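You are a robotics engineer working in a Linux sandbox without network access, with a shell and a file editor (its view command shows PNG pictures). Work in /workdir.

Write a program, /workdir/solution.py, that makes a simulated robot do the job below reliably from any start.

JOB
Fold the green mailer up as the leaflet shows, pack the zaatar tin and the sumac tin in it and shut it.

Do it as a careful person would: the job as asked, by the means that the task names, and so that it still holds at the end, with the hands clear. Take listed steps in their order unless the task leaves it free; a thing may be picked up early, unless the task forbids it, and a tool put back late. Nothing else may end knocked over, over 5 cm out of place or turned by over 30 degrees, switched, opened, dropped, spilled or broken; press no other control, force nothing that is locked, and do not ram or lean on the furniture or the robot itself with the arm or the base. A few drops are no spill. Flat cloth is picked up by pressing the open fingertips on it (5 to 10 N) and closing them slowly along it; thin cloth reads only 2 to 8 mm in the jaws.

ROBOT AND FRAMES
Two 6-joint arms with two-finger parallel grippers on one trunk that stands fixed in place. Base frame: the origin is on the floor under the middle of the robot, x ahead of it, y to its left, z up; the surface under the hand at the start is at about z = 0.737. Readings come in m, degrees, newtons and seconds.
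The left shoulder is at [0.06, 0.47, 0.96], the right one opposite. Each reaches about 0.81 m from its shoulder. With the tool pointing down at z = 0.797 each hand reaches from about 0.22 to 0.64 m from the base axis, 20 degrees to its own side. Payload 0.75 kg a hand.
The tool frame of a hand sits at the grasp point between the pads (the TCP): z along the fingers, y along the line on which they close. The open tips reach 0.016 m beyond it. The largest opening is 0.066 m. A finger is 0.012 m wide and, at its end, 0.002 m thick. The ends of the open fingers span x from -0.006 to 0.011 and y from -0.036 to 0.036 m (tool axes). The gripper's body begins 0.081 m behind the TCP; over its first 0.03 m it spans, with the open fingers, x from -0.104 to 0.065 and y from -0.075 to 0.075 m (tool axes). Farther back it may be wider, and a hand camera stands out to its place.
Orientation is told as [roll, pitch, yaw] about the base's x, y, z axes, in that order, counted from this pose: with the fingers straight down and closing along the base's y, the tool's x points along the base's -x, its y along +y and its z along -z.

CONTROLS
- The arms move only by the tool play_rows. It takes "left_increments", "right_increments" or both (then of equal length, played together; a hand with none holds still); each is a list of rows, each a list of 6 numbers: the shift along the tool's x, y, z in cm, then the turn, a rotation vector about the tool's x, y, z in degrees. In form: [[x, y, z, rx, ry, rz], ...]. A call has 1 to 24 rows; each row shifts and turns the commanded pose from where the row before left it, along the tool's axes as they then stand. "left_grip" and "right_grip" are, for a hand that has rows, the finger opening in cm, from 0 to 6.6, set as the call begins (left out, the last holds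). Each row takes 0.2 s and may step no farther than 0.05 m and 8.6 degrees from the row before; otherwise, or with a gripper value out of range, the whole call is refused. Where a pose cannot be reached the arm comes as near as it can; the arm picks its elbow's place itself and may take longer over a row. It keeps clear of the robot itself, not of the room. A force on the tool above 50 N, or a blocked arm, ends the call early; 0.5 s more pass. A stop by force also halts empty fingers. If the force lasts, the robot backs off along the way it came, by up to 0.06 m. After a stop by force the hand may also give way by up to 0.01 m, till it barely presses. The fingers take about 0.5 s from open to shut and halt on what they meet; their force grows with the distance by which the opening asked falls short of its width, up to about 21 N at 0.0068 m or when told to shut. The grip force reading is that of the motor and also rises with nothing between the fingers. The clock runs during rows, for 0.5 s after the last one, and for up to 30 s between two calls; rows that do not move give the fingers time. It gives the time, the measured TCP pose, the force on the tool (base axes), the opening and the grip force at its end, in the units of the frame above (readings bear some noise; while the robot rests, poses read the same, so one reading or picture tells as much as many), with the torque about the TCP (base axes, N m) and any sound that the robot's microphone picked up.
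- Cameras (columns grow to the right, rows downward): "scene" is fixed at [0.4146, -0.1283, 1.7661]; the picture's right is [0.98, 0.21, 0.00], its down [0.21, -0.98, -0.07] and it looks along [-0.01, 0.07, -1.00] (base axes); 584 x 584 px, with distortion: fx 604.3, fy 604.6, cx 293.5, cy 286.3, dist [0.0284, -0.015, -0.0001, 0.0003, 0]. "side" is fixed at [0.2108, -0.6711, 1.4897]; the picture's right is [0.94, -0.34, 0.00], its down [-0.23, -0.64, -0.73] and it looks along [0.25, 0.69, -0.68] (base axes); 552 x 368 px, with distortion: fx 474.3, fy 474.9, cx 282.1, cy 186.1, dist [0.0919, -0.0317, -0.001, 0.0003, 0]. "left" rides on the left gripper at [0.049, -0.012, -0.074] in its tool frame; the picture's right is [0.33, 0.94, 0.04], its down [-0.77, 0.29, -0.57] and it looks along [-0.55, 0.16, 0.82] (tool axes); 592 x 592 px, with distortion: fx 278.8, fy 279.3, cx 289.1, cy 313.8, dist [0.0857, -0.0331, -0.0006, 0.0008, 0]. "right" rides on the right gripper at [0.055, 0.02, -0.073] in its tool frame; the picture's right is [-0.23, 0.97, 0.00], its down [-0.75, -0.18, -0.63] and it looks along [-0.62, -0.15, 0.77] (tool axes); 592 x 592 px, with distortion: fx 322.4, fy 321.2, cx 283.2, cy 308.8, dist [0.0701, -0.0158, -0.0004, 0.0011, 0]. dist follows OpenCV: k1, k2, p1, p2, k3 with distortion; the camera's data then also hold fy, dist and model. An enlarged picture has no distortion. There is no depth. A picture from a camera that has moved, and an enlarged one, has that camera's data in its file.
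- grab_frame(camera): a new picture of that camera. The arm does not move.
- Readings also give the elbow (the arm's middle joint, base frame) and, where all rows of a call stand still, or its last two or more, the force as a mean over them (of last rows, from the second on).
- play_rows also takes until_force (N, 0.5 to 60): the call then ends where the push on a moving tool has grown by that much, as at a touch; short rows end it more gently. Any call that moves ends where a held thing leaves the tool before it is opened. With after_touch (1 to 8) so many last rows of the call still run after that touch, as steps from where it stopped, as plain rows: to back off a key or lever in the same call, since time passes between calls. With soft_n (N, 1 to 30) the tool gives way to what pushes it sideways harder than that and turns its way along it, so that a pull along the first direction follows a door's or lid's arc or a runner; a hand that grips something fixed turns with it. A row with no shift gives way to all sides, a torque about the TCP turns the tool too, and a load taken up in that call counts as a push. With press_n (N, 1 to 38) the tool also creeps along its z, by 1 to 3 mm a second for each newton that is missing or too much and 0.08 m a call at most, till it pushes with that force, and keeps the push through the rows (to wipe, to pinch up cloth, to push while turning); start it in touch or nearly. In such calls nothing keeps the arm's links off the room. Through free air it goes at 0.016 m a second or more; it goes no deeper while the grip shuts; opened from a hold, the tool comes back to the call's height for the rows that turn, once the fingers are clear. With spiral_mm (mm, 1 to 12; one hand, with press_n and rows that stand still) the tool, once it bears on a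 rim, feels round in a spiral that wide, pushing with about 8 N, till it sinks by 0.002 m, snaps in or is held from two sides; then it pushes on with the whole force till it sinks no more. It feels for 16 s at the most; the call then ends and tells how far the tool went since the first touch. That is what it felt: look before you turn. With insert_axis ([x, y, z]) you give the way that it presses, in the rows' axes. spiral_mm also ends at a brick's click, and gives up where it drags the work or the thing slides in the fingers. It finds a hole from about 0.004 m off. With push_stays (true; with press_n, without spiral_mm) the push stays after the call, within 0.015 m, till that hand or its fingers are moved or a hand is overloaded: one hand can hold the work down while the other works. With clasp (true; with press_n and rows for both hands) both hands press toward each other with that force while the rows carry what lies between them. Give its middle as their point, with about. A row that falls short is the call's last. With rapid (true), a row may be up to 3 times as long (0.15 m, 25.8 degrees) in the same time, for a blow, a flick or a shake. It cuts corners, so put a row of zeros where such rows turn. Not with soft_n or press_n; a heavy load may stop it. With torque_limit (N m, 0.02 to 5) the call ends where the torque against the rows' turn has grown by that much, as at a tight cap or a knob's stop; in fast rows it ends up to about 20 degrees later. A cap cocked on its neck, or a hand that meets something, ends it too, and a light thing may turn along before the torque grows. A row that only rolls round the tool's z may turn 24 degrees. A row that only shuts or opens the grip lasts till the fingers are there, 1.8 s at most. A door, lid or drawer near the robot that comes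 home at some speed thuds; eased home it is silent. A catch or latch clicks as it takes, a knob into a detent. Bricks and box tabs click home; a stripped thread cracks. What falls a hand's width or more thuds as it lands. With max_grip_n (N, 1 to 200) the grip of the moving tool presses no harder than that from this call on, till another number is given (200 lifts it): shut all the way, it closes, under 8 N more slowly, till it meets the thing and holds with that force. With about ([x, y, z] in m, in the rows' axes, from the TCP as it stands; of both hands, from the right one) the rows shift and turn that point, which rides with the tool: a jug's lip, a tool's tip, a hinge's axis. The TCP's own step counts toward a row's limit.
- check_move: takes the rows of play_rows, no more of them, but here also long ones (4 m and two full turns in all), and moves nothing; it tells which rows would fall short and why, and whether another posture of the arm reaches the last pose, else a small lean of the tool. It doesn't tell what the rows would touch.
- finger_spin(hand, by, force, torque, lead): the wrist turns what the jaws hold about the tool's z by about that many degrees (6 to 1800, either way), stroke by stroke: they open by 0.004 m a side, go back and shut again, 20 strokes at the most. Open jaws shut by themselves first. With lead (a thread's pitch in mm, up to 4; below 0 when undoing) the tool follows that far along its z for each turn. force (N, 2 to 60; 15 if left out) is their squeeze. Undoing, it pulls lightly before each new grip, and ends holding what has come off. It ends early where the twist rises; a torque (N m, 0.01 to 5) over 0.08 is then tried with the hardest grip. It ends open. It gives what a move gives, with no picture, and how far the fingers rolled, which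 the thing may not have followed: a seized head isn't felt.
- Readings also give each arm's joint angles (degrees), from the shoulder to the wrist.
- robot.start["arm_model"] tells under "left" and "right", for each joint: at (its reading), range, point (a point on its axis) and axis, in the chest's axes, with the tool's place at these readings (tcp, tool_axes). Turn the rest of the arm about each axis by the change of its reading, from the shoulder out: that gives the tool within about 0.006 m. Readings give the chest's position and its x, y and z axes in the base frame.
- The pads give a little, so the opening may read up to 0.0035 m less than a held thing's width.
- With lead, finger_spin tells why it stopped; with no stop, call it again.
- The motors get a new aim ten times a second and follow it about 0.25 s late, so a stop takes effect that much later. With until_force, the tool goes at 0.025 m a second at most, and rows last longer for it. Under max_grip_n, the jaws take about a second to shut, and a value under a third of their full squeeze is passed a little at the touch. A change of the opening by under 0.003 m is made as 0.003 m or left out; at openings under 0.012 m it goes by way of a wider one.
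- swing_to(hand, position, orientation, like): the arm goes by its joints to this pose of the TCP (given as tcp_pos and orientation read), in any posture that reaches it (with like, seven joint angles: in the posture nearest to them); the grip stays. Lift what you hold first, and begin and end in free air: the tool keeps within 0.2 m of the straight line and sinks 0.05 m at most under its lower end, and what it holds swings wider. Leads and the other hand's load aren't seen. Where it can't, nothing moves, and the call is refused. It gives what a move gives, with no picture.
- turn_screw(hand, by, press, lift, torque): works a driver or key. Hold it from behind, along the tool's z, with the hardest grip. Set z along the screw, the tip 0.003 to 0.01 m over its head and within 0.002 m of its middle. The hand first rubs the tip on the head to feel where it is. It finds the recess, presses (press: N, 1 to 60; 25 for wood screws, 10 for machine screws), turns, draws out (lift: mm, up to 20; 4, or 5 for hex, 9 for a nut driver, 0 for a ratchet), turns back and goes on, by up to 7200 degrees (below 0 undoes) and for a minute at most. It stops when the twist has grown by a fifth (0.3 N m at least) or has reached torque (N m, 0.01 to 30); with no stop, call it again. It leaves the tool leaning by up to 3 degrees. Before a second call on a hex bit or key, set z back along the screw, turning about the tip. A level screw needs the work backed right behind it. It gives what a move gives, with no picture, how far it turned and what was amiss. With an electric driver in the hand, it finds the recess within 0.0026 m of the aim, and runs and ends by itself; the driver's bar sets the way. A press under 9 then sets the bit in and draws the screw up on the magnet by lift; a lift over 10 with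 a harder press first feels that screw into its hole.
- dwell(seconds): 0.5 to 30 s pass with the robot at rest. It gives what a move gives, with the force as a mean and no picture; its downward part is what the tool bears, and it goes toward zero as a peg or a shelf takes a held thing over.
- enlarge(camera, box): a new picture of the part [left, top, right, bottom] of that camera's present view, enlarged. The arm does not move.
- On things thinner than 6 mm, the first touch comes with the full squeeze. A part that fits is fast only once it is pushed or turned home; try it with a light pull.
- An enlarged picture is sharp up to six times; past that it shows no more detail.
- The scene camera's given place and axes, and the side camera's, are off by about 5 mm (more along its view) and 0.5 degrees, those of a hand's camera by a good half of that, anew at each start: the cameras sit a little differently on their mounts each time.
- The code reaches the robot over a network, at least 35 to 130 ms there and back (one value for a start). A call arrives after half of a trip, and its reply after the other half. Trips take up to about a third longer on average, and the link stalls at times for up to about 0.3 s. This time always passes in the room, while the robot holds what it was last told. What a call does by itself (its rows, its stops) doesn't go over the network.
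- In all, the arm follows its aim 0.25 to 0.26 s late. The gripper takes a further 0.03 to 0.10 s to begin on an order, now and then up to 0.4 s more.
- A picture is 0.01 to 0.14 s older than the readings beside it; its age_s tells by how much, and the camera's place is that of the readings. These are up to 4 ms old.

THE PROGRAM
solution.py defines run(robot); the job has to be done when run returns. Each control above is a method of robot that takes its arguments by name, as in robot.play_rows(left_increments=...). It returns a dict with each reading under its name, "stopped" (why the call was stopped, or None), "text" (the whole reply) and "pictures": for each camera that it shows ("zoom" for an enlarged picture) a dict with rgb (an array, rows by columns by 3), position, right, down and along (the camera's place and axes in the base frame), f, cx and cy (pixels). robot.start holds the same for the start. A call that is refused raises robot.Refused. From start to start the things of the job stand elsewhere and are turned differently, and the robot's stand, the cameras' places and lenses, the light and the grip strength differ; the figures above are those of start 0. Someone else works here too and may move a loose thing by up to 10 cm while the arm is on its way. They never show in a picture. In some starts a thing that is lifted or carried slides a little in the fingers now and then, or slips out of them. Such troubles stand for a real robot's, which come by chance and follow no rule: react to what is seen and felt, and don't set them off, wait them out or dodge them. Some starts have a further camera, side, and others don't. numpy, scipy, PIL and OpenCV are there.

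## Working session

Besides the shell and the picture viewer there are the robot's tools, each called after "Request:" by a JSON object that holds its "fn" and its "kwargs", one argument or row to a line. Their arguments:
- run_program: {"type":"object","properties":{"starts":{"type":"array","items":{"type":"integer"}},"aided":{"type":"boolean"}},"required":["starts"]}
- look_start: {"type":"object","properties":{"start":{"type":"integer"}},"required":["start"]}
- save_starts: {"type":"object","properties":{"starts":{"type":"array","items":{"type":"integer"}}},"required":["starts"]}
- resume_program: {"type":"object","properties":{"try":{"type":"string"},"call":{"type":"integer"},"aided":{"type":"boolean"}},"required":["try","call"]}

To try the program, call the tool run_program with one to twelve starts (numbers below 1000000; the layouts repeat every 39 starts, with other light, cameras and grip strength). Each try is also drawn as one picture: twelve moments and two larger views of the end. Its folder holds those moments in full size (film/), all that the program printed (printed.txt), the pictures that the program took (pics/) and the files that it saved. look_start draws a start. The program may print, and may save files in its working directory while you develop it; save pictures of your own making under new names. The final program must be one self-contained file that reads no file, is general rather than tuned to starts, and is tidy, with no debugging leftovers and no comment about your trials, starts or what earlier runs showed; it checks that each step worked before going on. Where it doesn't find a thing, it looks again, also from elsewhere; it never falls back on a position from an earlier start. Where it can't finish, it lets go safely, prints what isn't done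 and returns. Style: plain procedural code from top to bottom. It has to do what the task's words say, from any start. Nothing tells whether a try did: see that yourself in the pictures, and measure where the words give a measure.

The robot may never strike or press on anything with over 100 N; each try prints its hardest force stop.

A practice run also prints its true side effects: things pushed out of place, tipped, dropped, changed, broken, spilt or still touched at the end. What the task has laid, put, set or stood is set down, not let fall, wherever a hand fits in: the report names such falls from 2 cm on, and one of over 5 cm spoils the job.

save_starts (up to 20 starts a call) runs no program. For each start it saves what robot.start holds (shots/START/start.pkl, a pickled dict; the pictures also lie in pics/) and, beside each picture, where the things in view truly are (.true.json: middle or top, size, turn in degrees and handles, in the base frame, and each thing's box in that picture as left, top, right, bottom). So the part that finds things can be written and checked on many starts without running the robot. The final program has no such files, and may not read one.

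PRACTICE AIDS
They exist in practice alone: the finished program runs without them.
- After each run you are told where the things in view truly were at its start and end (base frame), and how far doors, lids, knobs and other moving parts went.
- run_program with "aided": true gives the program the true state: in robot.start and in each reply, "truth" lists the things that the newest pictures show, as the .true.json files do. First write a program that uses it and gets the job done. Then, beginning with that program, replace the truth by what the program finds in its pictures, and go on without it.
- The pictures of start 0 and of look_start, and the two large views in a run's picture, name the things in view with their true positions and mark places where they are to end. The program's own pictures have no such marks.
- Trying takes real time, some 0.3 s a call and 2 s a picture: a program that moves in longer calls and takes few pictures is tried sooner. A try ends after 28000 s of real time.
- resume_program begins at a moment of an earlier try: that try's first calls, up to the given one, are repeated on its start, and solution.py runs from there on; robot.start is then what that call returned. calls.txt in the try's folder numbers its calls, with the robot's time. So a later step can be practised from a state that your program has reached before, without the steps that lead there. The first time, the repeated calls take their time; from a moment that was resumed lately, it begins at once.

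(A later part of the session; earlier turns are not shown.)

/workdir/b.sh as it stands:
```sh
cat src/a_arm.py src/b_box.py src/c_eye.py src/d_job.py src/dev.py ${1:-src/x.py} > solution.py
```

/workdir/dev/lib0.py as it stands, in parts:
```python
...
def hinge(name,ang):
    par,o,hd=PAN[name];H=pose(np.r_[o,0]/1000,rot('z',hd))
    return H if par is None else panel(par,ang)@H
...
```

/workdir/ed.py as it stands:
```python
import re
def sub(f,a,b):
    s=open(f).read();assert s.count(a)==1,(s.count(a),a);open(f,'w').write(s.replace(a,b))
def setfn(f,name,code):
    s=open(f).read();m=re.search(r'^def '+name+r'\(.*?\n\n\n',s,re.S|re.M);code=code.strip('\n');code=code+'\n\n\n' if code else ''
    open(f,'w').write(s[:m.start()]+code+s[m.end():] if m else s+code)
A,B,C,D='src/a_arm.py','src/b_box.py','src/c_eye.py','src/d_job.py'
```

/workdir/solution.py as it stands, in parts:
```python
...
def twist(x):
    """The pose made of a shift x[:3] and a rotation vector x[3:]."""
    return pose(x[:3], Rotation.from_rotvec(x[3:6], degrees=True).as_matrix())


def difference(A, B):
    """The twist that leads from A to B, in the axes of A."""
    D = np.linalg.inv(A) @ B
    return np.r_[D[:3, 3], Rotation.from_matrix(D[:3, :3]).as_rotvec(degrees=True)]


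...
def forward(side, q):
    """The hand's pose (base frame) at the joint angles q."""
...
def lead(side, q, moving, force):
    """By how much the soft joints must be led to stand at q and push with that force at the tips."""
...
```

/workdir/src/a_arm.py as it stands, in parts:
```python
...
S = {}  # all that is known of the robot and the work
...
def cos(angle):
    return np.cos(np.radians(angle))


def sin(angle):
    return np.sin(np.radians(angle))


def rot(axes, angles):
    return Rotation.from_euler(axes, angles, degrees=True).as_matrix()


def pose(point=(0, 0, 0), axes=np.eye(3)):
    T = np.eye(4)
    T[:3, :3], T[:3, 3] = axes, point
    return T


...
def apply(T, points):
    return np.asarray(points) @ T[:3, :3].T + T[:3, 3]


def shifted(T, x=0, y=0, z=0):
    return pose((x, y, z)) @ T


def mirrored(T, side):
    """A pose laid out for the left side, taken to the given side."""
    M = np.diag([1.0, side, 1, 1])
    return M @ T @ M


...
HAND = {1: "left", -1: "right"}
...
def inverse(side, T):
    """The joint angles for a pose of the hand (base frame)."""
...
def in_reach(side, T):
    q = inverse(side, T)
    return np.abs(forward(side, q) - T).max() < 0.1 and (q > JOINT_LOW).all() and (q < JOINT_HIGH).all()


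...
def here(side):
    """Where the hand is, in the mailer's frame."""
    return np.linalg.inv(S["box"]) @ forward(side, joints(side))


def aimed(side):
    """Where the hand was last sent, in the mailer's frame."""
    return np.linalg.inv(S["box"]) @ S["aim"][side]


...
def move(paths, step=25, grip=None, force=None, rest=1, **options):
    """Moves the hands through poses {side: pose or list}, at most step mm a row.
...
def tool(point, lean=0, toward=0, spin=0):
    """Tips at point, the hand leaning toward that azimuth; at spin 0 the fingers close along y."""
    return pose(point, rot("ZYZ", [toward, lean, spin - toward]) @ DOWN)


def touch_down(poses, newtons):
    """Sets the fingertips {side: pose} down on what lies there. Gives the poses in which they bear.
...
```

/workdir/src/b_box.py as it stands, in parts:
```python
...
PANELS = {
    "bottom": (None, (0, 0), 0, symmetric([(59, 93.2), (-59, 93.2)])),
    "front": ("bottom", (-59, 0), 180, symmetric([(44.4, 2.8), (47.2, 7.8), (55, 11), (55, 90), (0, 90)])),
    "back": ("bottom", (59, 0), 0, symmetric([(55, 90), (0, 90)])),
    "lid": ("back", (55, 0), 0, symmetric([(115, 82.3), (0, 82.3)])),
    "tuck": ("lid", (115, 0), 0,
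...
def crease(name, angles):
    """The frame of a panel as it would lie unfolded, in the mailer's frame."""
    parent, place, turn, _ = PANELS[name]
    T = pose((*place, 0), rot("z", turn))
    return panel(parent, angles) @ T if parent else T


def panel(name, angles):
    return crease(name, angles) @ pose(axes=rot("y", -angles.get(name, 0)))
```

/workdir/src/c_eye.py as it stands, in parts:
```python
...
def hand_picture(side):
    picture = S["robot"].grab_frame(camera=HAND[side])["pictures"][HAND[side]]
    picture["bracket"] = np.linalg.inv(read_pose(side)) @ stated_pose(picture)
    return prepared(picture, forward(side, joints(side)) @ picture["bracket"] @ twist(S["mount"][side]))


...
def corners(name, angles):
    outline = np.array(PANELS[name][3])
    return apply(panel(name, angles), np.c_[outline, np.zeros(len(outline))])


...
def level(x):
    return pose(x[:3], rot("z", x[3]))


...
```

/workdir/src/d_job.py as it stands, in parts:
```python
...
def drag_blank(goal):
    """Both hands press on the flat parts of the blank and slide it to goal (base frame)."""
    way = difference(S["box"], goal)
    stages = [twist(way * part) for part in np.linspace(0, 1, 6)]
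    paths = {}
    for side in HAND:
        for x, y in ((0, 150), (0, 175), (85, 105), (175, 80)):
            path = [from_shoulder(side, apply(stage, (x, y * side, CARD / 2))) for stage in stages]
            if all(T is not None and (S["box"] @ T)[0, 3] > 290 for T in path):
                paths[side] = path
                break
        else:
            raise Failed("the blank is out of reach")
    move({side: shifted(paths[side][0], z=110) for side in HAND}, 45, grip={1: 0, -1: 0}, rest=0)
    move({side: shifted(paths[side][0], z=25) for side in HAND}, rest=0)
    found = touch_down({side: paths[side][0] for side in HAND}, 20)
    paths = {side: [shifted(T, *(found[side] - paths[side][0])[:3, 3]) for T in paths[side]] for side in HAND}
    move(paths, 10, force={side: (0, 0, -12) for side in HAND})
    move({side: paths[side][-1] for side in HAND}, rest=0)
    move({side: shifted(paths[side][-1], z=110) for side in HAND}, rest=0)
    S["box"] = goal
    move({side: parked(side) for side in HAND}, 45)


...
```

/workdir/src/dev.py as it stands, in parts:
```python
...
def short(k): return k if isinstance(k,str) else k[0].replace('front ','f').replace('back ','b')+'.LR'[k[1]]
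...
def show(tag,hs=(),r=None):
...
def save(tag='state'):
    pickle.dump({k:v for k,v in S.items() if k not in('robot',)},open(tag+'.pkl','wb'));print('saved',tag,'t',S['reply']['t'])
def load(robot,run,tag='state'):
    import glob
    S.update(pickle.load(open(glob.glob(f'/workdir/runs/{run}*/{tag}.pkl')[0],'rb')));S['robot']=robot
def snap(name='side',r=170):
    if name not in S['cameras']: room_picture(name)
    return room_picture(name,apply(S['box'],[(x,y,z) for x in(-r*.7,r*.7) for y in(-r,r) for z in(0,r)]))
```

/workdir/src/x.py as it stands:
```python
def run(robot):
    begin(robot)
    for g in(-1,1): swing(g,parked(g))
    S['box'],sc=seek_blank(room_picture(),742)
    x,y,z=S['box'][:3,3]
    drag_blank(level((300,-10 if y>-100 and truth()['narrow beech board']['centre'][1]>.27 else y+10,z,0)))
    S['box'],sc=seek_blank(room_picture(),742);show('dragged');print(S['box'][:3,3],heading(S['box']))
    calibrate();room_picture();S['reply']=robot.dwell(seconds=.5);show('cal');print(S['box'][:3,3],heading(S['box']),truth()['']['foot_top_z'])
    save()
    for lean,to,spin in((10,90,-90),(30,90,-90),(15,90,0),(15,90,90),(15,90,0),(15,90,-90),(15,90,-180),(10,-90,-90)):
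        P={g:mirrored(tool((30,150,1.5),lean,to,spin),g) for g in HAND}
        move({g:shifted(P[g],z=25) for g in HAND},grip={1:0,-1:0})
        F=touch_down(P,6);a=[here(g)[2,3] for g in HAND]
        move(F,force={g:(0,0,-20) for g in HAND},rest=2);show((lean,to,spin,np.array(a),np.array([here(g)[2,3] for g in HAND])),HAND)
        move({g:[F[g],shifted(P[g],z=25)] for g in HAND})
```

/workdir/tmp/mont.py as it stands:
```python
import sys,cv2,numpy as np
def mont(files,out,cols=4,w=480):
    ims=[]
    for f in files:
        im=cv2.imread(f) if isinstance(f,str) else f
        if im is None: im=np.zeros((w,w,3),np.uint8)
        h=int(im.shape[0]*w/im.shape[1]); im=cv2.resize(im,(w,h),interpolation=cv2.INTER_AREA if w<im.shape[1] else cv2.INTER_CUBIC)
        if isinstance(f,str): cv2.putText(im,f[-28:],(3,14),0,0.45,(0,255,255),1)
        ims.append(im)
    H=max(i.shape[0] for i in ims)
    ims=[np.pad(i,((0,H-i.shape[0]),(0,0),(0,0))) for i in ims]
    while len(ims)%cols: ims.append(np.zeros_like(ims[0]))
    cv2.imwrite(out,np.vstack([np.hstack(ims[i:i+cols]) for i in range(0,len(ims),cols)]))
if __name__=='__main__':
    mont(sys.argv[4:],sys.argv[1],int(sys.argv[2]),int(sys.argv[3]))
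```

```bash
cd /workdir && cat > src/dry.py <<'E'
# offline tools: exec(open('src/dry.py').read())
import sys,warnings;warnings.simplefilter('ignore');sys.path.insert(0,'tmp')
for f in 'a_arm b_box c_eye d_job dev'.split(): exec(open(f'src/{f}.py').read())
from scipy.spatial import cKDTree
from mont import mont
def hexa(lo,hi): return np.array([(x,y,z) for z,(x0,x1,y0,y1) in(lo,hi) for x,y in((x0,y0),(x1,y0),(x1,y1),(x0,y1))],float)
def blk(x0,x1,y0,y1,z0,z1): return hexa((z0,(x0,x1,y0,y1)),(z1,(x0,x1,y0,y1)))
FACES=[(0,1,2,3),(4,5,6,7),(0,1,5,4),(1,2,6,5),(2,3,7,6),(3,0,4,7)]
def parts(gap):
    h=gap/2;P={}
    for n,s in(('f+',1),('f-',-1)):
        P['t'+n]=hexa((0,(-6,6,s*h,s*(h+2))),(-20,(-12,12,s*h,s*(h+8))))
        P[n]=hexa((-20,(-12,12,s*h,s*(h+8))),(-58,(-24,22,s*h,s*(h+19))));P['b'+n]=blk(-24,22,s*h,s*(h+19),-58,-86)
    P['rail']=blk(-35,30,-75,75,-86,-112);P['cam']=blk(36,66,-32,32,-76,-104);P['d405']=blk(-107,-62,-25,25,-100,-150);P['wrist']=blk(-32,28,-30,30,-112,-230)
    return P
_c={}
def cloud(gap):
    gap=round(gap)
    if gap not in _c:
        pts=[];lab=[]
        for n,v in parts(gap).items():
            for f in FACES:
                a,b,c,d=v[list(f)];sp=4 if 'f' in n else 9;k=[int(np.linalg.norm(e)/sp)+2 for e in(c-d,d-a)]
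                q=[(a*(1-s)+b*s)*(1-t)+(d*(1-s)+c*s)*t for s in np.linspace(0,1,k[0]) for t in np.linspace(0,1,k[1])];pts+=q;lab+=[n]*len(q)
        _c[gap]=np.array(pts),np.array(lab)
    return _c[gap]
def pdist(name,ang,P):
    Q=apply(np.linalg.inv(panel(name,ang)),P);o=cv2.convexHull(np.array(PANELS[name][3],'f'))[:,0].astype(float);e=np.roll(o,-1,0)-o
    d=Q[:,None,:2]-o;t=np.clip((d*e).sum(2)/(e*e).sum(1),0,1);dd=np.linalg.norm(d-t[...,None]*e,axis=2).min(1)
    cr=e[:,0]*d[...,1]-e[:,1]*d[...,0];ins=(cr>=0).all(1)|(cr<=0).all(1)
    return np.hypot(np.where(ins,0,dd),Q[:,2])-1.5
def clear(H,gaps,ang,lim=12,skip=()):
    """H {side:pose in box frame} -> {(side,part,thing):dist}"""
    R={};PP={}
    for g,T in H.items():
        c,lab=cloud(gaps[g]);P=PP[g]=apply(T,c);Bp=apply(S['box'],P)
        D={n:pdist(n,ang,P) for n in PANELS if n not in skip and corners(n,ang)[:,2].max()>4}
        D['table']=np.where(np.char.startswith(lab,'t'),99,P[:,2]-1.5)
        D['plat']=np.hypot(np.maximum(Bp[:,0]-185,0),np.maximum(Bp[:,2]-835,0))
        if len(PP)==2: D['hand']=cKDTree(PP[-g]).query(P)[0]-10
        for n,d in D.items():
            i=d.argmin()
            if d[i]<lim: R['.LR'[g]+':'+short(n)]=(round(d[i]),str(lab[i]))
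    return R
def draw(H,gaps,ang,az=-150,el=25,size=400,k=.9):
    V=rot('ZY',[az,-el]);im=np.full((size,size,3),235,'u1');zb=np.full((size,size),-1e9);Q=[]
    for n in PANELS: Q.append((corners(n,ang),(90,170,70)))
    for g,T in H.items():
        for v in parts(gaps[g]).values(): Q+=[(apply(T,v)[list(f)],(200,110,90) if g>0 else (90,100,210)) for f in FACES]
    Y,X=np.mgrid[:size,:size]
    for P,c in Q:
        p=(P-(0,0,70))@V;xy=np.c_[p[:,1]*k+size/2,size/2-p[:,2]*k];m=np.zeros((size,size),'u1');q=[xy.round().astype('i')];cv2.fillPoly(m,q,1);cv2.polylines(m,q,1,2)
        a=np.linalg.lstsq(np.c_[xy,np.ones(len(p))],p[:,0],rcond=None)[0];z=np.clip(a[0]*X+a[1]*Y+a[2],p[:,0].min(),p[:,0].max());s=(m>0)&(z>zb)
        zb[s]=z[s];im[s]=np.array(c)*(.6+.4/np.sqrt(1+(a[0]**2+a[1]**2)*k*k));im[s&(m==2)]=20
    return im
def qs(g,T): return inverse(g,S['box']@T).round().astype(int).tolist(),in_reach(g,S['box']@T)
S['box']=level((380,0,742,0))
E
cat > tmp/t2.py <<'E'
exec(open('src/dry.py').read())
for x in(290,370):
  S['box']=level((x,0,742,0))
  for lean, toward, spin in ((30, 120, -58), (40, 90, -100), (35, 90, -180), (5, 120, -188), (20, 180, -130),(20, -90, -90), (20, -90, 0), (5, 120, 72), (35, 90, 90), (40, 90, 0)):
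    T = tool((35, 115 if toward < 0 else 50, 0), lean, toward, spin) @ pose((20, 0, -170))
    print(lean,toward,spin,qs(1,T),clear({1:T},{1:66},{},40))
E
python tmp/t2.py; python tmp/mont.py tmp/m.png 5 300 $(ls runs/016_start27/pics/*left.png | tail -10)
```

```text
30 120 -58 ([-56, 0, 130, -5, 20, 6], np.True_) {}
40 90 -100 ([-31, 9, 128, -63, 38, 119], np.True_) {}
35 90 -180 ([-35, 10, 119, -47, 40, 179], np.False_) {}
5 120 -188 ([-56, 26, 79, 0, 70, 132], np.True_) {}
20 180 -130 ([-71, 19, 94, 21, 62, 50], np.True_) {}
20 -90 -90 ([-61, 41, 56, 10, 100, 30], np.True_) {}
20 -90 0 ([-63, 43, 54, 9, 101, -63], np.True_) {}
5 120 72 ([-59, 26, 79, 0, 70, -131], np.True_) {}
35 90 90 ([-39, 8, 119, -46, 39, -96], np.True_) {}
40 90 0 ([-35, 6, 129, -63, 36, 15], np.True_) {}
30 120 -58 ([-45, 8, 119, -18, 25, 28], np.True_) {}
40 90 -100 ([-25, 19, 112, -55, 45, 115], np.True_) {}
35 90 -180 ([-29, 21, 102, -43, 48, 178], np.False_) {}
5 120 -188 ([-49, 36, 61, -1, 78, 139], np.True_) {}
20 180 -130 ([-61, 25, 84, 20, 62, 61], np.True_) {}
20 -90 -90 ([-54, 58, 23, 13, 114, 40], np.True_) {}
20 -90 0 ([-56, 61, 19, 12, 116, -52], np.True_) {}
5 120 72 ([-52, 36, 63, -1, 77, -123], np.True_) {}
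35 90 90 ([-32, 18, 104, -42, 47, -95], np.True_) {}
40 90 0 ([-28, 16, 114, -55, 44, 12], np.True_) {}
```

View /workdir/tmp/m.png

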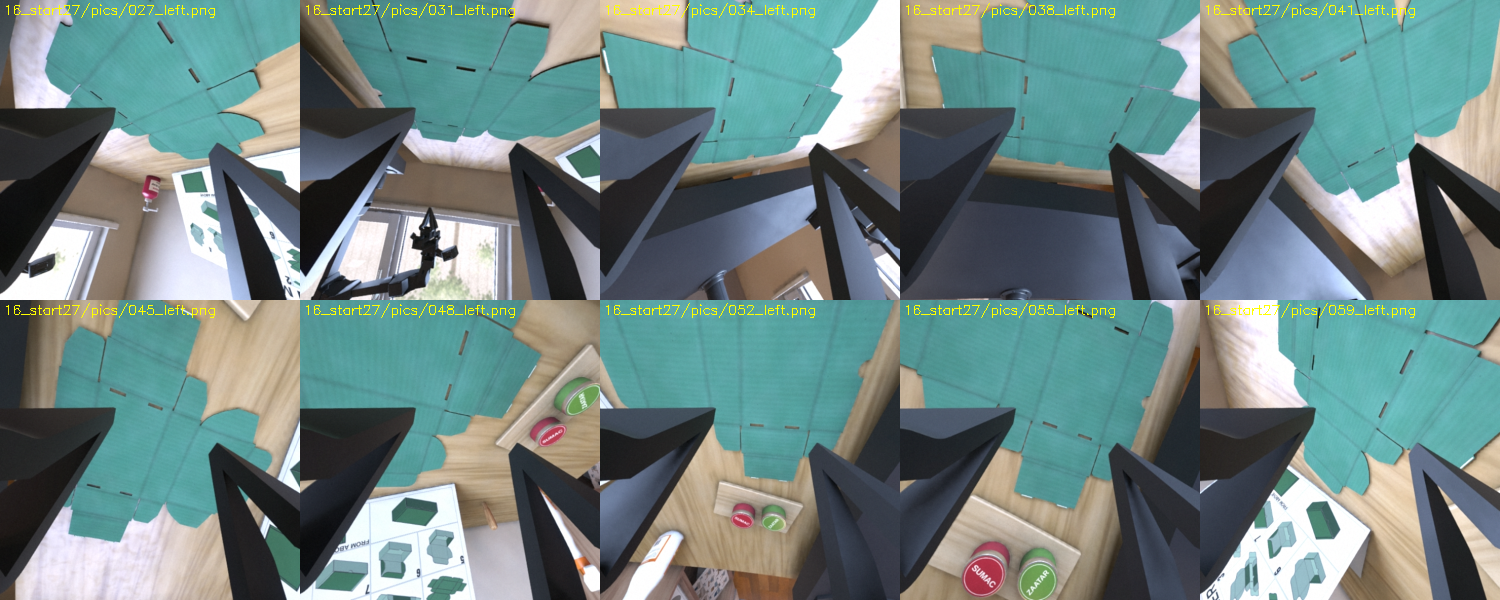

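```bash
cd /workdir && python - <<'E'
from ed import *
sub(D,"(30, 120, -58), (40, 90, -100), (35, 90, -180), (5, 120, -188)","(15, 120, -58), (35, 90, -100), (25, 90, -155), (5, 120, -188)")
sub(D,'''    move(paths, 10, force={side: (0, 0, -12) for side in HAND})
    move({side: paths[side][-1] for side in HAND}, rest=0)
    move({side: shifted(paths[side][-1], z=110) for side in HAND}, rest=0)
''','''    slide(paths, 12)
    lift_off(HAND, 110)
''')
setfn(A,'slide','''
def slide(paths, newtons):
    """Draws what lies under the pressing fingertips along these paths."""
    ways = {side: path[-1][:3, 3] - path[0][:3, 3] for side, path in paths.items()}
    move(paths, 10, force={side: (0.6 * way / (np.linalg.norm(way) + 2) - (0, 0, 1)) * newtons for side, way in ways.items()})
''')
setfn(A,'lift_off','''
def lift_off(sides, height):
    """Takes the push away, then lifts the hands."""
    move({side: [here(side), shifted(here(side), z=8), shifted(aimed(side), z=height)] for side in sides}, rest=0)
''')
E
sh b.sh
```

```text
(no output)
```

Request:
{"fn": "run_program", "kwargs": {
  "starts": [27],
  "aided": true
}}

```text
start 27: the program ran to its end; ended at 181 s after 182 calls; force stops 0; side effects: none; picture: runs/017_start27/film.png
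truly, at the start (base frame, m): green mailer middle [0.327, -0.068, 0.741], turned -85.0 degrees; zaatar tin middle [0.282, 0.284, 0.764], turned -113.0 degrees; green mailer inside top [0.331, -0.067, 0.742], turned -85.0 degrees; sumac tin middle [0.355, 0.295, 0.764], turned 153.0 degrees; green mailer front wall middle [0.241, -0.075, 0.741], turned to 0.0 degrees (shut 90.0, open 0.0); narrow beech board middle [0.328, 0.286, 0.744], turned 80.0 degrees; green mailer left outer wall middle [0.317, 0.053, 0.741], turned to -0.0 degrees (shut 90.0, open 0.0); green mailer left front ear middle [0.233, 0.041, 0.741], turned to -0.0 degrees (shut 90.0, open 0.0); green mailer back wall middle [0.414, -0.061, 0.741], turned to -0.0 degrees (shut 90.0, open 0.0); green mailer left wall top middle [0.315, 0.084, 0.741], turned to 0.0 degrees (shut 90.0, open 0.0); green mailer right front ear middle [0.252, -0.19, 0.741], turned to -0.0 degrees (shut 90.0, open 0.0); green mailer right outer wall middle [0.337, -0.188, 0.741], turned to -0.0 degrees (shut 90.0, open 0.0); green mailer left back ear middle [0.403, 0.055, 0.741], turned to 0.0 degrees (shut 90.0, open 0.0); green mailer left inner wall middle [0.312, 0.114, 0.741], turned to 0.0 degrees (shut 90.0, open 0.0); green mailer right wall top middle [0.34, -0.219, 0.741], turned to 0.0 degrees (shut 90.0, open 0.0); green mailer right back ear middle [0.422, -0.176, 0.741], turned to 0.0 degrees (shut 90.0, open 0.0)
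truly, at the end (base frame, m): green mailer middle [0.317, -0.015, 0.741], turned -90.0 degrees; zaatar tin middle [0.282, 0.284, 0.764], turned -113.0 degrees; green mailer inside top [0.321, -0.015, 0.742], turned -90.0 degrees; sumac tin middle [0.355, 0.295, 0.764], turned 153.0 degrees; green mailer left wall top middle [0.317, 0.136, 0.741], turned to 0.0 degrees (shut 90.0, open 0.0); green mailer right wall top middle [0.317, -0.167, 0.741], turned to 0.1 degrees (shut 90.0, open 0.0); green mailer left outer wall middle [0.317, 0.106, 0.741], turned to -0.0 degrees (shut 90.0, open 0.0); green mailer right outer wall middle [0.317, -0.136, 0.741], turned to -0.0 degrees (shut 90.0, open 0.0); green mailer left inner wall middle [0.317, 0.167, 0.741], turned to 0.2 degrees (shut 90.0, open 0.0); green mailer right inner wall middle [0.317, -0.198, 0.741], turned to 0.3 degrees (shut 90.0, open 0.0); green mailer left back ear middle [0.403, 0.1, 0.741], turned to 0.0 degrees (shut 90.0, open 0.0); green mailer right back ear middle [0.402, -0.131, 0.741], turned to 0.0 degrees (shut 90.0, open 0.0); green mailer left front ear middle [0.232, 0.101, 0.741], turned to 0.0 degrees (shut 90.0, open 0.0); green mailer right front ear middle [0.232, -0.131, 0.741], turned to 0.0 degrees (shut 90.0, open 0.0); green mailer right lid wing middle [0.49, -0.118, 0.741], turned to 0.0 degrees (shut 90.0, open 0.0); green mailer left lid wing middle [0.49, 0.087, 0.741], turned to 0.0 degrees (shut 90.0, open 0.0)
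truly, parts that move: green mailer front wall turns from 90 (shut) to 0 (open) degrees: 0 at the start, 0 to 0 on the way, 0 at the end; green mailer left outer wall turns from 90 (shut) to 0 (open) degrees: -0 at the start, -0.1 to -0 on the way, -0 at the end; green mailer left front ear turns from 90 (shut) to 0 (open) degrees: -0 at the start, -0 to -0 on the way, 0 at the end; green mailer back wall turns from 90 (shut) to 0 (open) degrees: -0 at the start, -0 to -0 on the way, -0 at the end; green mailer left wall top turns from 90 (shut) to 0 (open) degrees: 0 at the start, -0.2 to 0.5 on the way, 0 at the end; green mailer right front ear turns from 90 (shut) to 0 (open) degrees: -0 at the start, -0 to -0 on the way, 0 at the end; green mailer right outer wall turns from 90 (shut) to 0 (open) degrees: -0 at the start, -0 to -0 on the way, -0 at the end; green mailer left back ear turns from 90 (shut) to 0 (open) degrees: 0 at the start, 0 to 0 on the way, 0 at the end
dragged box[11,2,-1,0,0]
[304.7 -15.9 742. ] 0.40600246353685837
cal 0.34151695400100723 [np.int64(198), np.int64(220), np.int64(185), np.int64(184), np.int64(214), np.int64(244), np.int64(149), np.int64(145), np.int64(144), np.int64(177), np.int64(203), np.int64(222), np.int64(192), np.int64(176), np.int64(226), np.int64(249), np.int64(137), np.int64(129), np.int64(130), np.int64(197)] {1: array([-1.1,  0.4, -0.4,  1.3, -1.8, -1.1]), -1: array([-1.3,  0.5, -0.8,  1.1,  2.9,  2.7])} {1: array([-0.9, -0.1, -0.6,  0. ,  0.2,  0.1]), -1: array([-0.3, -2.3,  3.4, -0.1,  0.1,  0.2])}
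cal box[-1,2,1,1,0]
[316.8 -16.2 740.2] -0.8353537045567411 [0.739, 0.742]
saved state t 93.5
(10, 90, -90, array([1.8, 2.5]), array([1.9, 2.6])) Le[0,0,0]F[2,-5,10] Re[0,0,0]F[2,4,9] 
(30, 90, -90, array([3.6, 4.4]), array([3.5, 4.5])) Le[1,-1,-1]F[0,1,11] Re[3,0,0]F[3,1,11] 
(15, 90, 0, array([3.5, 1.5]), array([1.1, 1.6])) Le[-4,2,-3]F[0,-1,4] Re[-1,-1,-2]F[-4,-2,9] box[0,2,1,1,0]
(15, 90, 90, array([4.2, 5.5]), array([1.9, 2.5])) Le[0,-2,0]F[-1,0,6] Re[1,1,0]F[0,0,7] 
(15, 90, 0, array([2.4, 1.7]), array([0.7, 1.5])) Le[-1,0,-1]F[3,-3,8] Re[0,0,0]F[3,2,6] 
(15, 90, -90, array([2.3, 3.6]), array([2.2, 2.6])) Le[2,-1,-1]F[4,-6,6] Re[-2,-2,-1]F[-3,-3,25] box[0,0,1,1,0]
(15, 90, -180, array([2.9, 5.6]), array([0.8, 2. ])) Le[2,0,-5]F[5,-6,1] Re[2,-2,-1]F[1,1,3] box[0,1,1,1,0]
(10, -90, -90, array([1.5, 2.3]), array([1.4, 2. ])) Le[0,0,0]F[0,1,17] Re[0,0,0]F[6,7,8]
```

```bash
cd /workdir
grep -n " 93.5 s" runs/017_start27/calls.txt; cat > tmp/t3.py <<'E'
exec(open('src/dry.py').read())
load(None,sys.argv[1]);views=S['views'];box=S['box']
np.set_printoptions(precision=2)
def camera(view, offsets, mount): return forward(view["side"], view["joints"] + offsets) @ view["bracket"] @ twist(mount)
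for name,use in(('plain',(0,0)),('backlash',(1,0)),('sag',(0,1)),('both',(1,1))):
    def raw(x):
        placed, own = box @ level(x[24:28]), {1: x[:12], -1: x[12:24]}
        return [difference(placed @ v["seen"], camera(v, own[v['side']][:6]+use[0]*x[28:34]*v['moving']+use[1]*x[34:40]*lead(v['side'],v['joints'],0,np.zeros(3)),own[v['side']][6:])) for v in views]
    f=lambda x:np.concatenate([v['whiten']@d for v,d in zip(views,raw(x))]+[x/([1, 1, 1, 2, 2, 3, 3, 3, 3, 0.4, 0.4, 0.4] * 2 + [30] * 4+[1]*12)])
    r=least_squares(f,np.zeros(40),loss='soft_l1',f_scale=2)
    print(name,round(r.cost,1),np.std(raw(r.x),0),r.x[24:28],r.x[28:34],r.x[35:37])
E
python tmp/t3.py 017
```

```text
86:86 93.5 s dwell
plain 21.8 [0.71 0.72 0.47 0.13 0.09 0.06] [ 0.01  0.   -0.   -0.  ] [0. 0. 0. 0. 0. 0.] [0. 0.]
backlash 21.4 [0.72 0.75 0.46 0.13 0.1  0.06] [ 0.4  -0.02  0.08 -0.  ] [ 0.01 -0.    0.01 -0.02  0.   -0.03] [0. 0.]
sag 21.6 [0.71 0.71 0.47 0.13 0.1  0.06] [ 0.2   0.   -0.07 -0.  ] [ 0.  0.  0. -0. -0.  0.] [0.02 0.23]
both 21.2 [0.72 0.75 0.45 0.13 0.1  0.06] [ 0.61 -0.02  0.04 -0.  ] [ 0.01 -0.01  0.01 -0.02 -0.01 -0.03] [0.01 0.31]
```

```bash
cd /workdir && python - <<'E'
from ed import *
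setfn(B,'pad','''
def pad(hinge, angle, point, rise, slant, gap, flip=1):
    """The hand with the end of its outer pad at a point of a panel that stands at angle about hinge.

    The hand itself stands at the angle rise about the hinge and slants along it. The fingers are gap
    apart; flip is the direction along the hinge in which the hand's camera sits.
    """
    z = -np.array([cos(rise) * cos(slant), sin(slant), sin(rise) * cos(slant)])
    across = np.array([-sin(rise), 0, cos(rise)])
    y = -flip * across
    return hinge @ pose(rot("y", -angle) @ point + across * gap / 2, np.c_[np.cross(y, z), y, z])
''')
E
cat > tmp/t2.py <<'E'
exec(open('src/dry.py').read())
S['box']=level((317,0,742,0));ims=[]
Hd=mirrored(tool((-30,65,1.5),30,90,-90),-1);print(qs(-1,Hd))
for flip in(1,-1):
  for a,al in((0,80),(30,80),(60,80),(85,90),(120,105)):
    T=pad(crease('back',{}),a,(159,95,-1.5),al,25,30,flip);H={1:T,-1:Hd}
    print(a,qs(1,T),clear(H,{1:30,-1:40},{'back':a},15))
    if a in(0,85):ims.append(draw(H,{1:30,-1:40},{'back':a},az=60))
mont(ims,'tmp/m.png',4,380)
E
python tmp/t2.py
```

```text
([53, 32, 114, 64, 20, -96], np.True_)
0 ([-30, 62, 50, -29, 66, 69], np.True_) {'L:table': (8, 'f+'), 'R:table': (11, 'f+')}
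30 ([-31, 50, 58, -28, 69, 66], np.True_) {'L:lid': (6, 'tf+'), 'L:tuck': (12, 'tf+'), 'L:wingL': (-1, 'tf+'), 'R:table': (11, 'f+')}
60 ([-35, 35, 74, -28, 67, 64], np.True_) {'L:lid': (6, 'tf+'), 'L:tuck': (12, 'tf+'), 'L:wingL': (-1, 'tf+'), 'R:table': (11, 'f+')}
85 ([-42, 19, 96, -24, 50, 61], np.True_) {'L:lid': (6, 'tf+'), 'L:tuck': (12, 'tf+'), 'L:wingL': (0, 'tf+'), 'R:table': (11, 'f+')}
120 ([-59, 7, 121, -2, 23, 36], np.True_) {'L:lid': (6, 'tf+'), 'L:tuck': (12, 'tf+'), 'L:wingL': (-1, 'tf+'), 'R:lid': (-1, 'rail'), 'R:tuck': (-1, 'd405'), 'R:wingR': (-1, 'rail'), 'R:table': (11, 'f+')}
0 ([-30, 61, 51, -29, 66, -110], np.True_) {'L:table': (8, 'f-'), 'R:table': (11, 'f+')}
30 ([-31, 49, 59, -28, 69, -113], np.True_) {'L:lid': (6, 'tf-'), 'L:tuck': (12, 'tf-'), 'L:wingL': (-1, 'tf-'), 'R:table': (11, 'f+')}
60 ([-34, 35, 75, -29, 67, -116], np.True_) {'L:lid': (6, 'tf-'), 'L:tuck': (12, 'tf-'), 'L:wingL': (-1, 'tf-'), 'R:table': (11, 'f+')}
85 ([-42, 19, 97, -24, 50, -118], np.True_) {'L:lid': (6, 'tf-'), 'L:tuck': (12, 'tf-'), 'L:wingL': (0, 'tf-'), 'R:table': (11, 'f+')}
120 ([-58, 7, 121, -3, 23, -142], np.True_) {'L:lid': (6, 'tf-'), 'L:tuck': (12, 'tf-'), 'L:wingL': (-1, 'tf-'), 'R:lid': (-1, 'rail'), 'R:tuck': (-1, 'd405'), 'R:wingR': (-1, 'rail'), 'R:table': (11, 'f+')}
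```

View /workdir/tmp/m.png

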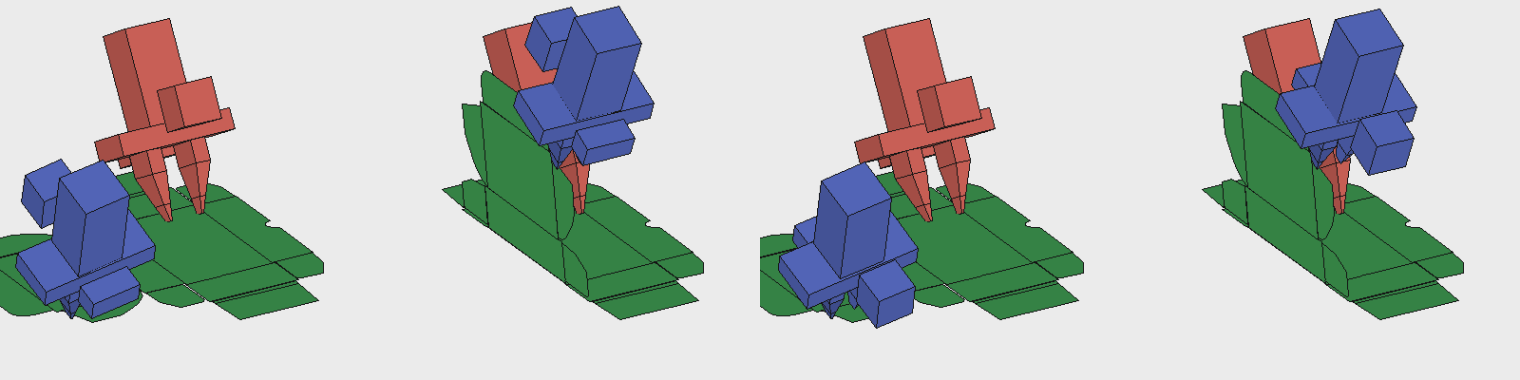

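```bash
cd /workdir && python - <<'E'
from ed import *
setfn(B,'pad','''
def pad(hinge, angle, point, rise, slant, gap, flip=1, turn=0):
    """The hand with the end of its outer pad at a point of a panel that stands at angle about hinge.

    The hand itself stands at the angle rise about the hinge, slants along it and is turned about the
    upright. The fingers are gap apart; flip is the direction along the hinge in which the camera sits.
    """
    z = -np.array([cos(rise) * cos(slant), sin(slant), sin(rise) * cos(slant)])
    y = -flip * np.array([-sin(rise), 0, cos(rise)])
    axes = rot("z", turn) @ np.c_[np.cross(y, z), y, z]
    return hinge @ pose(rot("y", -angle) @ point, axes) @ pose((0, -flip * gap / 2, 0))
''')
setfn(A,'work','''
def work(side, path, step=25, grip=None, force=(0, 0, 0), **options):
    """Moves one hand through poses that are laid out for the left side."""
    move({side: mirrored(np.array(path), side)}, step, None if grip is None else {side: grip},
         {side: np.array(force) * (1, side, 1)}, **options)
''')
setfn(A,'hold_down','''
def hold_down(side, T, newtons=25, grip=40, height=70):
    """One hand comes down on the card at a pose laid out for the left side and stays pressing."""
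    work(side, [shifted(T, z=height), shifted(T, z=15)], 35, grip, rest=0)
    touch_down({side: mirrored(T, side)}, newtons)
''')
E
cat > src/x.py <<'E'
def run(robot):
    load(robot,'017');g=-1
    Hg=crease('back',{})
    P=lambda a,r,al,n=-1.5,turn=22:pad(Hg,a,(r,95,n),al,22,30,1,turn)
    hold_down(-g,tool((-30,65,4),28,90,-90));show('hold',[-g])
    work(g,[shifted(P(0,163,80),z=60),shifted(P(0,163,80),z=10)],35,30)
    f=touch_down({g:mirrored(P(0,163,80,.5),g)},4)[g];dz=(f-P(0,163,80,.5))[2,3];show(('down',round(dz,1)),[g])
    rad=lambda a,F,t=1.2:(-F*cos(a)-t*sin(a),0,-F*sin(a)+t*cos(a))
    work(g,P(0,159,80,.5+dz),1,force=rad(0,7,0));show('push',[g])
    for a,al in((8,80),(16,80),(24,78),(32,75),(45,75),(60,78),(80,85)):
        work(g,P(a,159-max(0,a-32)/6,al,.5-a/40),5,force=rad(a,7 if a<50 else 3));show(a,[g])
    snap()
    work(g,[P(a,151,al) for a,al in((70,80),(60,78),(50,75))],10,rest=3);show('off',[g]);snap()
    save()
E
sh b.sh
```

```text
(no output)
```

Request:
{"fn": "resume_program", "kwargs": {
  "try": "017_start27",
  "call": 86,
  "aided": true
}}

```text
start 27: the program ran to its end; ended at 130 s after 37 calls; force stops 0; side effects: parcel is still touched; picture: runs/018_start27/film.png
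truly, at the start (base frame, m): green mailer middle [0.327, -0.068, 0.741], turned -85.0 degrees; zaatar tin middle [0.282, 0.284, 0.764], turned -113.0 degrees; green mailer inside top [0.331, -0.067, 0.742], turned -85.0 degrees; sumac tin middle [0.355, 0.295, 0.764], turned 153.0 degrees; green mailer front wall middle [0.241, -0.075, 0.741], turned to 0.0 degrees (shut 90.0, open 0.0); narrow beech board middle [0.328, 0.286, 0.744], turned 80.0 degrees; green mailer left outer wall middle [0.317, 0.053, 0.741], turned to -0.0 degrees (shut 90.0, open 0.0); green mailer left front ear middle [0.233, 0.041, 0.741], turned to -0.0 degrees (shut 90.0, open 0.0); green mailer back wall middle [0.414, -0.061, 0.741], turned to -0.0 degrees (shut 90.0, open 0.0); green mailer left wall top middle [0.315, 0.084, 0.741], turned to 0.0 degrees (shut 90.0, open 0.0); green mailer right front ear middle [0.252, -0.19, 0.741], turned to -0.0 degrees (shut 90.0, open 0.0); green mailer right outer wall middle [0.337, -0.188, 0.741], turned to -0.0 degrees (shut 90.0, open 0.0); green mailer left back ear middle [0.403, 0.055, 0.741], turned to 0.0 degrees (shut 90.0, open 0.0); green mailer left inner wall middle [0.312, 0.114, 0.741], turned to 0.0 degrees (shut 90.0, open 0.0); green mailer right wall top middle [0.34, -0.219, 0.741], turned to 0.0 degrees (shut 90.0, open 0.0); green mailer right back ear middle [0.422, -0.176, 0.741], turned to 0.0 degrees (shut 90.0, open 0.0)
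truly, at the end (base frame, m): green mailer middle [0.313, -0.015, 0.741], turned -92.0 degrees; zaatar tin middle [0.282, 0.284, 0.764], turned -113.0 degrees; green mailer inside top [0.317, -0.015, 0.742], turned -92.0 degrees; sumac tin middle [0.355, 0.295, 0.764], turned 153.0 degrees; green mailer left outer wall middle [0.316, 0.106, 0.741], turned to 0.0 degrees (shut 90.0, open 0.0); green mailer left front ear middle [0.231, 0.104, 0.741], turned to 0.0 degrees (shut 90.0, open 0.0); green mailer left wall top middle [0.317, 0.137, 0.741], turned to -0.2 degrees (shut 90.0, open 0.0); green mailer front wall middle [0.227, -0.012, 0.741], turned to 0.0 degrees (shut 90.0, open 0.0); green mailer left inner wall middle [0.318, 0.168, 0.741], turned to 0.1 degrees (shut 90.0, open 0.0); green mailer left back ear middle [0.401, 0.099, 0.742], turned to 0.0 degrees (shut 90.0, open 0.0); green mailer right lid wing middle [0.483, -0.121, 0.747], turned to 0.9 degrees (shut 90.0, open 0.0); green mailer back wall middle [0.4, -0.017, 0.742], turned to 2.8 degrees (shut 90.0, open 0.0); green mailer right back ear middle [0.395, -0.133, 0.742], turned to 0.0 degrees (shut 90.0, open 0.0); green mailer lid middle [0.484, -0.019, 0.746], turned to 0.4 degrees (shut 90.0, open 0.0); green mailer tuck flap middle [0.565, -0.021, 0.751], turned to -0.2 degrees (shut 90.0, open 0.0); green mailer right outer wall middle [0.31, -0.136, 0.741], turned to 0.0 degrees (shut 90.0, open 0.0)
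truly, parts that move: green mailer front wall turns from 90 (shut) to 0 (open) degrees: 0 at the start, 0 to 0 on the way, 0 at the end; green mailer left outer wall turns from 90 (shut) to 0 (open) degrees: -0 at the start, -0.1 to -0 on the way, 0 at the end; green mailer left front ear turns from 90 (shut) to 0 (open) degrees: -0 at the start, -0 to -0 on the way, 0 at the end; green mailer back wall turns from 90 (shut) to 0 (open) degrees: -0 at the start, -0 to 14.1 on the way, 2.8 at the end; green mailer left wall top turns from 90 (shut) to 0 (open) degrees: 0 at the start, -0.2 to 0.5 on the way, -0.2 at the end; green mailer right front ear turns from 90 (shut) to 0 (open) degrees: -0 at the start, -0 to -0 on the way, 0 at the end; green mailer right outer wall turns from 90 (shut) to 0 (open) degrees: -0 at the start, -0 to -0 on the way, 0 at the end; green mailer left back ear turns from 90 (shut) to 0 (open) degrees: 0 at the start, 0 to 0 on the way, 0 at the end
hold Le[0,0,0]F[-2,0,11] box[-1,3,1,1,0]
('down', np.float64(4.6)) Re[1,1,-4]F[-10,-7,2] 
push Re[0,6,-1]F[15,5,-5] box[-2,2,1,1,0]
8 Re[-1,3,-2]F[9,1,-5] box[-3,2,1,0,0] back=4 lid=3
16 Re[0,4,-2]F[14,4,-5]  back=9 lid=8 wingR=1
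24 Re[-1,2,-2]F[14,3,-4]  back=14 lid=12 wingR=3
32 Re[-16,16,-3]F[7,6,-4] box[-4,1,1,-1,0] back=3 lid=0 wingR=1
45 Re[-13,14,-6]F[11,6,-3] 
60 Re[-5,10,-1]F[9,7,-3] 
80 Re[-1,8,-2]F[7,6,-2] 
off Re[1,5,2]F[-7,-5,0] 
saved state t 129.7
```

```bash
cd /workdir
cat > src/x.py <<'E'
def run(robot):
    load(robot,'017');g=-1
    Hg=crease('back',{})
    P=lambda a,r,al,n=-1.5,turn=22:pad(Hg,a,(r,98,n),al,22,30,1,turn)
    hold_down(-g,tool((-30,65,4),28,90,-90));show('hold',[-g])
    work(g,[shifted(P(0,168,80),z=60),shifted(P(0,168,80),z=10)],35,30)
    f=touch_down({g:mirrored(P(0,168,80,.5),g)},5)[g];dz=(f-P(0,163,80,.5))[2,3];show(('down',round(dz,1)),[g])
    rad=lambda a,F,t=1.2:(-F*cos(a)-t*sin(a),-.3*F,-F*sin(a)+t*cos(a))
    work(g,P(0,158,80,.5+dz),2,force=rad(0,1,-2));show('near',[g])
    work(g,P(0,158,80,.5+dz),2,force=rad(0,5,-2));show('push',[g]);hand_picture(g)
    for a,al in((8,80),(16,85),(24,90),(32,90),(45,90),(60,90)):
        work(g,P(a,158,al,0),5,force=rad(a,5));show(a,[g])
    hand_picture(g)
    work(g,[P(50,158,90,0),P(42,158,90,0),P(42,175,90,0)],5,rest=3);show('off',[g]);snap()
    save()
E
sh b.sh
```

```text
(no output)
```

Request:
{"fn": "resume_program", "kwargs": {
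  "try": "017_start27",
  "call": 86,
  "aided": true
}}

```text
start 27: the program ran to its end; ended at 129 s after 38 calls; force stops 0; side effects: parcel is still touched; picture: runs/019_start27/film.png
truly, at the start (base frame, m): green mailer middle [0.327, -0.068, 0.741], turned -85.0 degrees; zaatar tin middle [0.282, 0.284, 0.764], turned -113.0 degrees; green mailer inside top [0.331, -0.067, 0.742], turned -85.0 degrees; sumac tin middle [0.355, 0.295, 0.764], turned 153.0 degrees; green mailer front wall middle [0.241, -0.075, 0.741], turned to 0.0 degrees (shut 90.0, open 0.0); narrow beech board middle [0.328, 0.286, 0.744], turned 80.0 degrees; green mailer left outer wall middle [0.317, 0.053, 0.741], turned to -0.0 degrees (shut 90.0, open 0.0); green mailer left front ear middle [0.233, 0.041, 0.741], turned to -0.0 degrees (shut 90.0, open 0.0); green mailer back wall middle [0.414, -0.061, 0.741], turned to -0.0 degrees (shut 90.0, open 0.0); green mailer left wall top middle [0.315, 0.084, 0.741], turned to 0.0 degrees (shut 90.0, open 0.0); green mailer right front ear middle [0.252, -0.19, 0.741], turned to -0.0 degrees (shut 90.0, open 0.0); green mailer right outer wall middle [0.337, -0.188, 0.741], turned to -0.0 degrees (shut 90.0, open 0.0); green mailer left back ear middle [0.403, 0.055, 0.741], turned to 0.0 degrees (shut 90.0, open 0.0); green mailer left inner wall middle [0.312, 0.114, 0.741], turned to 0.0 degrees (shut 90.0, open 0.0); green mailer right wall top middle [0.34, -0.219, 0.741], turned to 0.0 degrees (shut 90.0, open 0.0); green mailer right back ear middle [0.422, -0.176, 0.741], turned to 0.0 degrees (shut 90.0, open 0.0)
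truly, at the end (base frame, m): green mailer middle [0.315, -0.014, 0.741], turned -90.0 degrees; zaatar tin middle [0.282, 0.284, 0.764], turned -113.0 degrees; green mailer inside top [0.319, -0.014, 0.742], turned -90.0 degrees; sumac tin middle [0.355, 0.295, 0.764], turned 153.0 degrees; green mailer left outer wall middle [0.316, 0.107, 0.741], turned to 0.0 degrees (shut 90.0, open 0.0); green mailer left front ear middle [0.23, 0.103, 0.741], turned to 0.0 degrees (shut 90.0, open 0.0); green mailer left wall top middle [0.316, 0.138, 0.741], turned to -0.2 degrees (shut 90.0, open 0.0); green mailer front wall middle [0.229, -0.013, 0.741], turned to 0.0 degrees (shut 90.0, open 0.0); green mailer left inner wall middle [0.316, 0.168, 0.741], turned to 0.1 degrees (shut 90.0, open 0.0); green mailer left back ear middle [0.401, 0.102, 0.743], turned to 0.0 degrees (shut 90.0, open 0.0); green mailer right lid wing middle [0.487, -0.117, 0.75], turned to 0.9 degrees (shut 90.0, open 0.0); green mailer back wall middle [0.401, -0.014, 0.743], turned to 5.2 degrees (shut 90.0, open 0.0); green mailer lid middle [0.486, -0.015, 0.75], turned to -1.3 degrees (shut 90.0, open 0.0); green mailer right back ear middle [0.399, -0.13, 0.743], turned to 0.0 degrees (shut 90.0, open 0.0); green mailer tuck flap middle [0.567, -0.016, 0.755], turned to 0.3 degrees (shut 90.0, open 0.0); green mailer right outer wall middle [0.314, -0.135, 0.741], turned to 0.0 degrees (shut 90.0, open 0.0)
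truly, parts that move: green mailer front wall turns from 90 (shut) to 0 (open) degrees: 0 at the start, 0 to 0 on the way, 0 at the end; green mailer left outer wall turns from 90 (shut) to 0 (open) degrees: -0 at the start, -0 to -0 on the way, 0 at the end; green mailer left front ear turns from 90 (shut) to 0 (open) degrees: -0 at the start, -0 to -0 on the way, 0 at the end; green mailer back wall turns from 90 (shut) to 0 (open) degrees: -0 at the start, -0 to 21.7 on the way, 5.2 at the end; green mailer left wall top turns from 90 (shut) to 0 (open) degrees: 0 at the start, -0.2 to 0 on the way, -0.2 at the end; green mailer right front ear turns from 90 (shut) to 0 (open) degrees: -0 at the start, -0 to -0 on the way, 0 at the end; green mailer right outer wall turns from 90 (shut) to 0 (open) degrees: -0 at the start, -0 to -0 on the way, 0 at the end; green mailer left back ear turns from 90 (shut) to 0 (open) degrees: 0 at the start, 0 to 0 on the way, 0 at the end
hold Le[0,0,0]F[-2,-1,10] 
('down', np.float64(3.3)) Re[2,0,-3]F[-11,-8,7] 
near Re[2,5,-2]F[12,6,-4] box[-1,3,1,1,0]
push Re[1,5,-2]F[15,4,-5] 
8 Re[1,5,2]F[15,4,-4]  back=5 lid=4 wingR=1
16 Re[1,5,0]F[14,4,-4]  back=10 lid=8 wingR=3
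24 Re[2,5,-1]F[12,5,-4]  back=15 lid=12 wingR=4
32 Re[3,5,-3]F[11,3,-4] box[-2,3,1,1,0] back=22
45 Re[-10,17,-3]F[7,6,-4] box[-2,2,1,1,0] back=5 lid=-1 wingR=1
60 Re[-9,14,-4]F[7,7,-2] 
off Re[4,6,1]F[-7,-5,0] 
saved state t 128.8
```

```bash
cd /workdir && python tmp/mont.py tmp/m.png 3 500 $(ls runs/019_start27/pics/*.png | tail -3)
```

```text
(no output)
```

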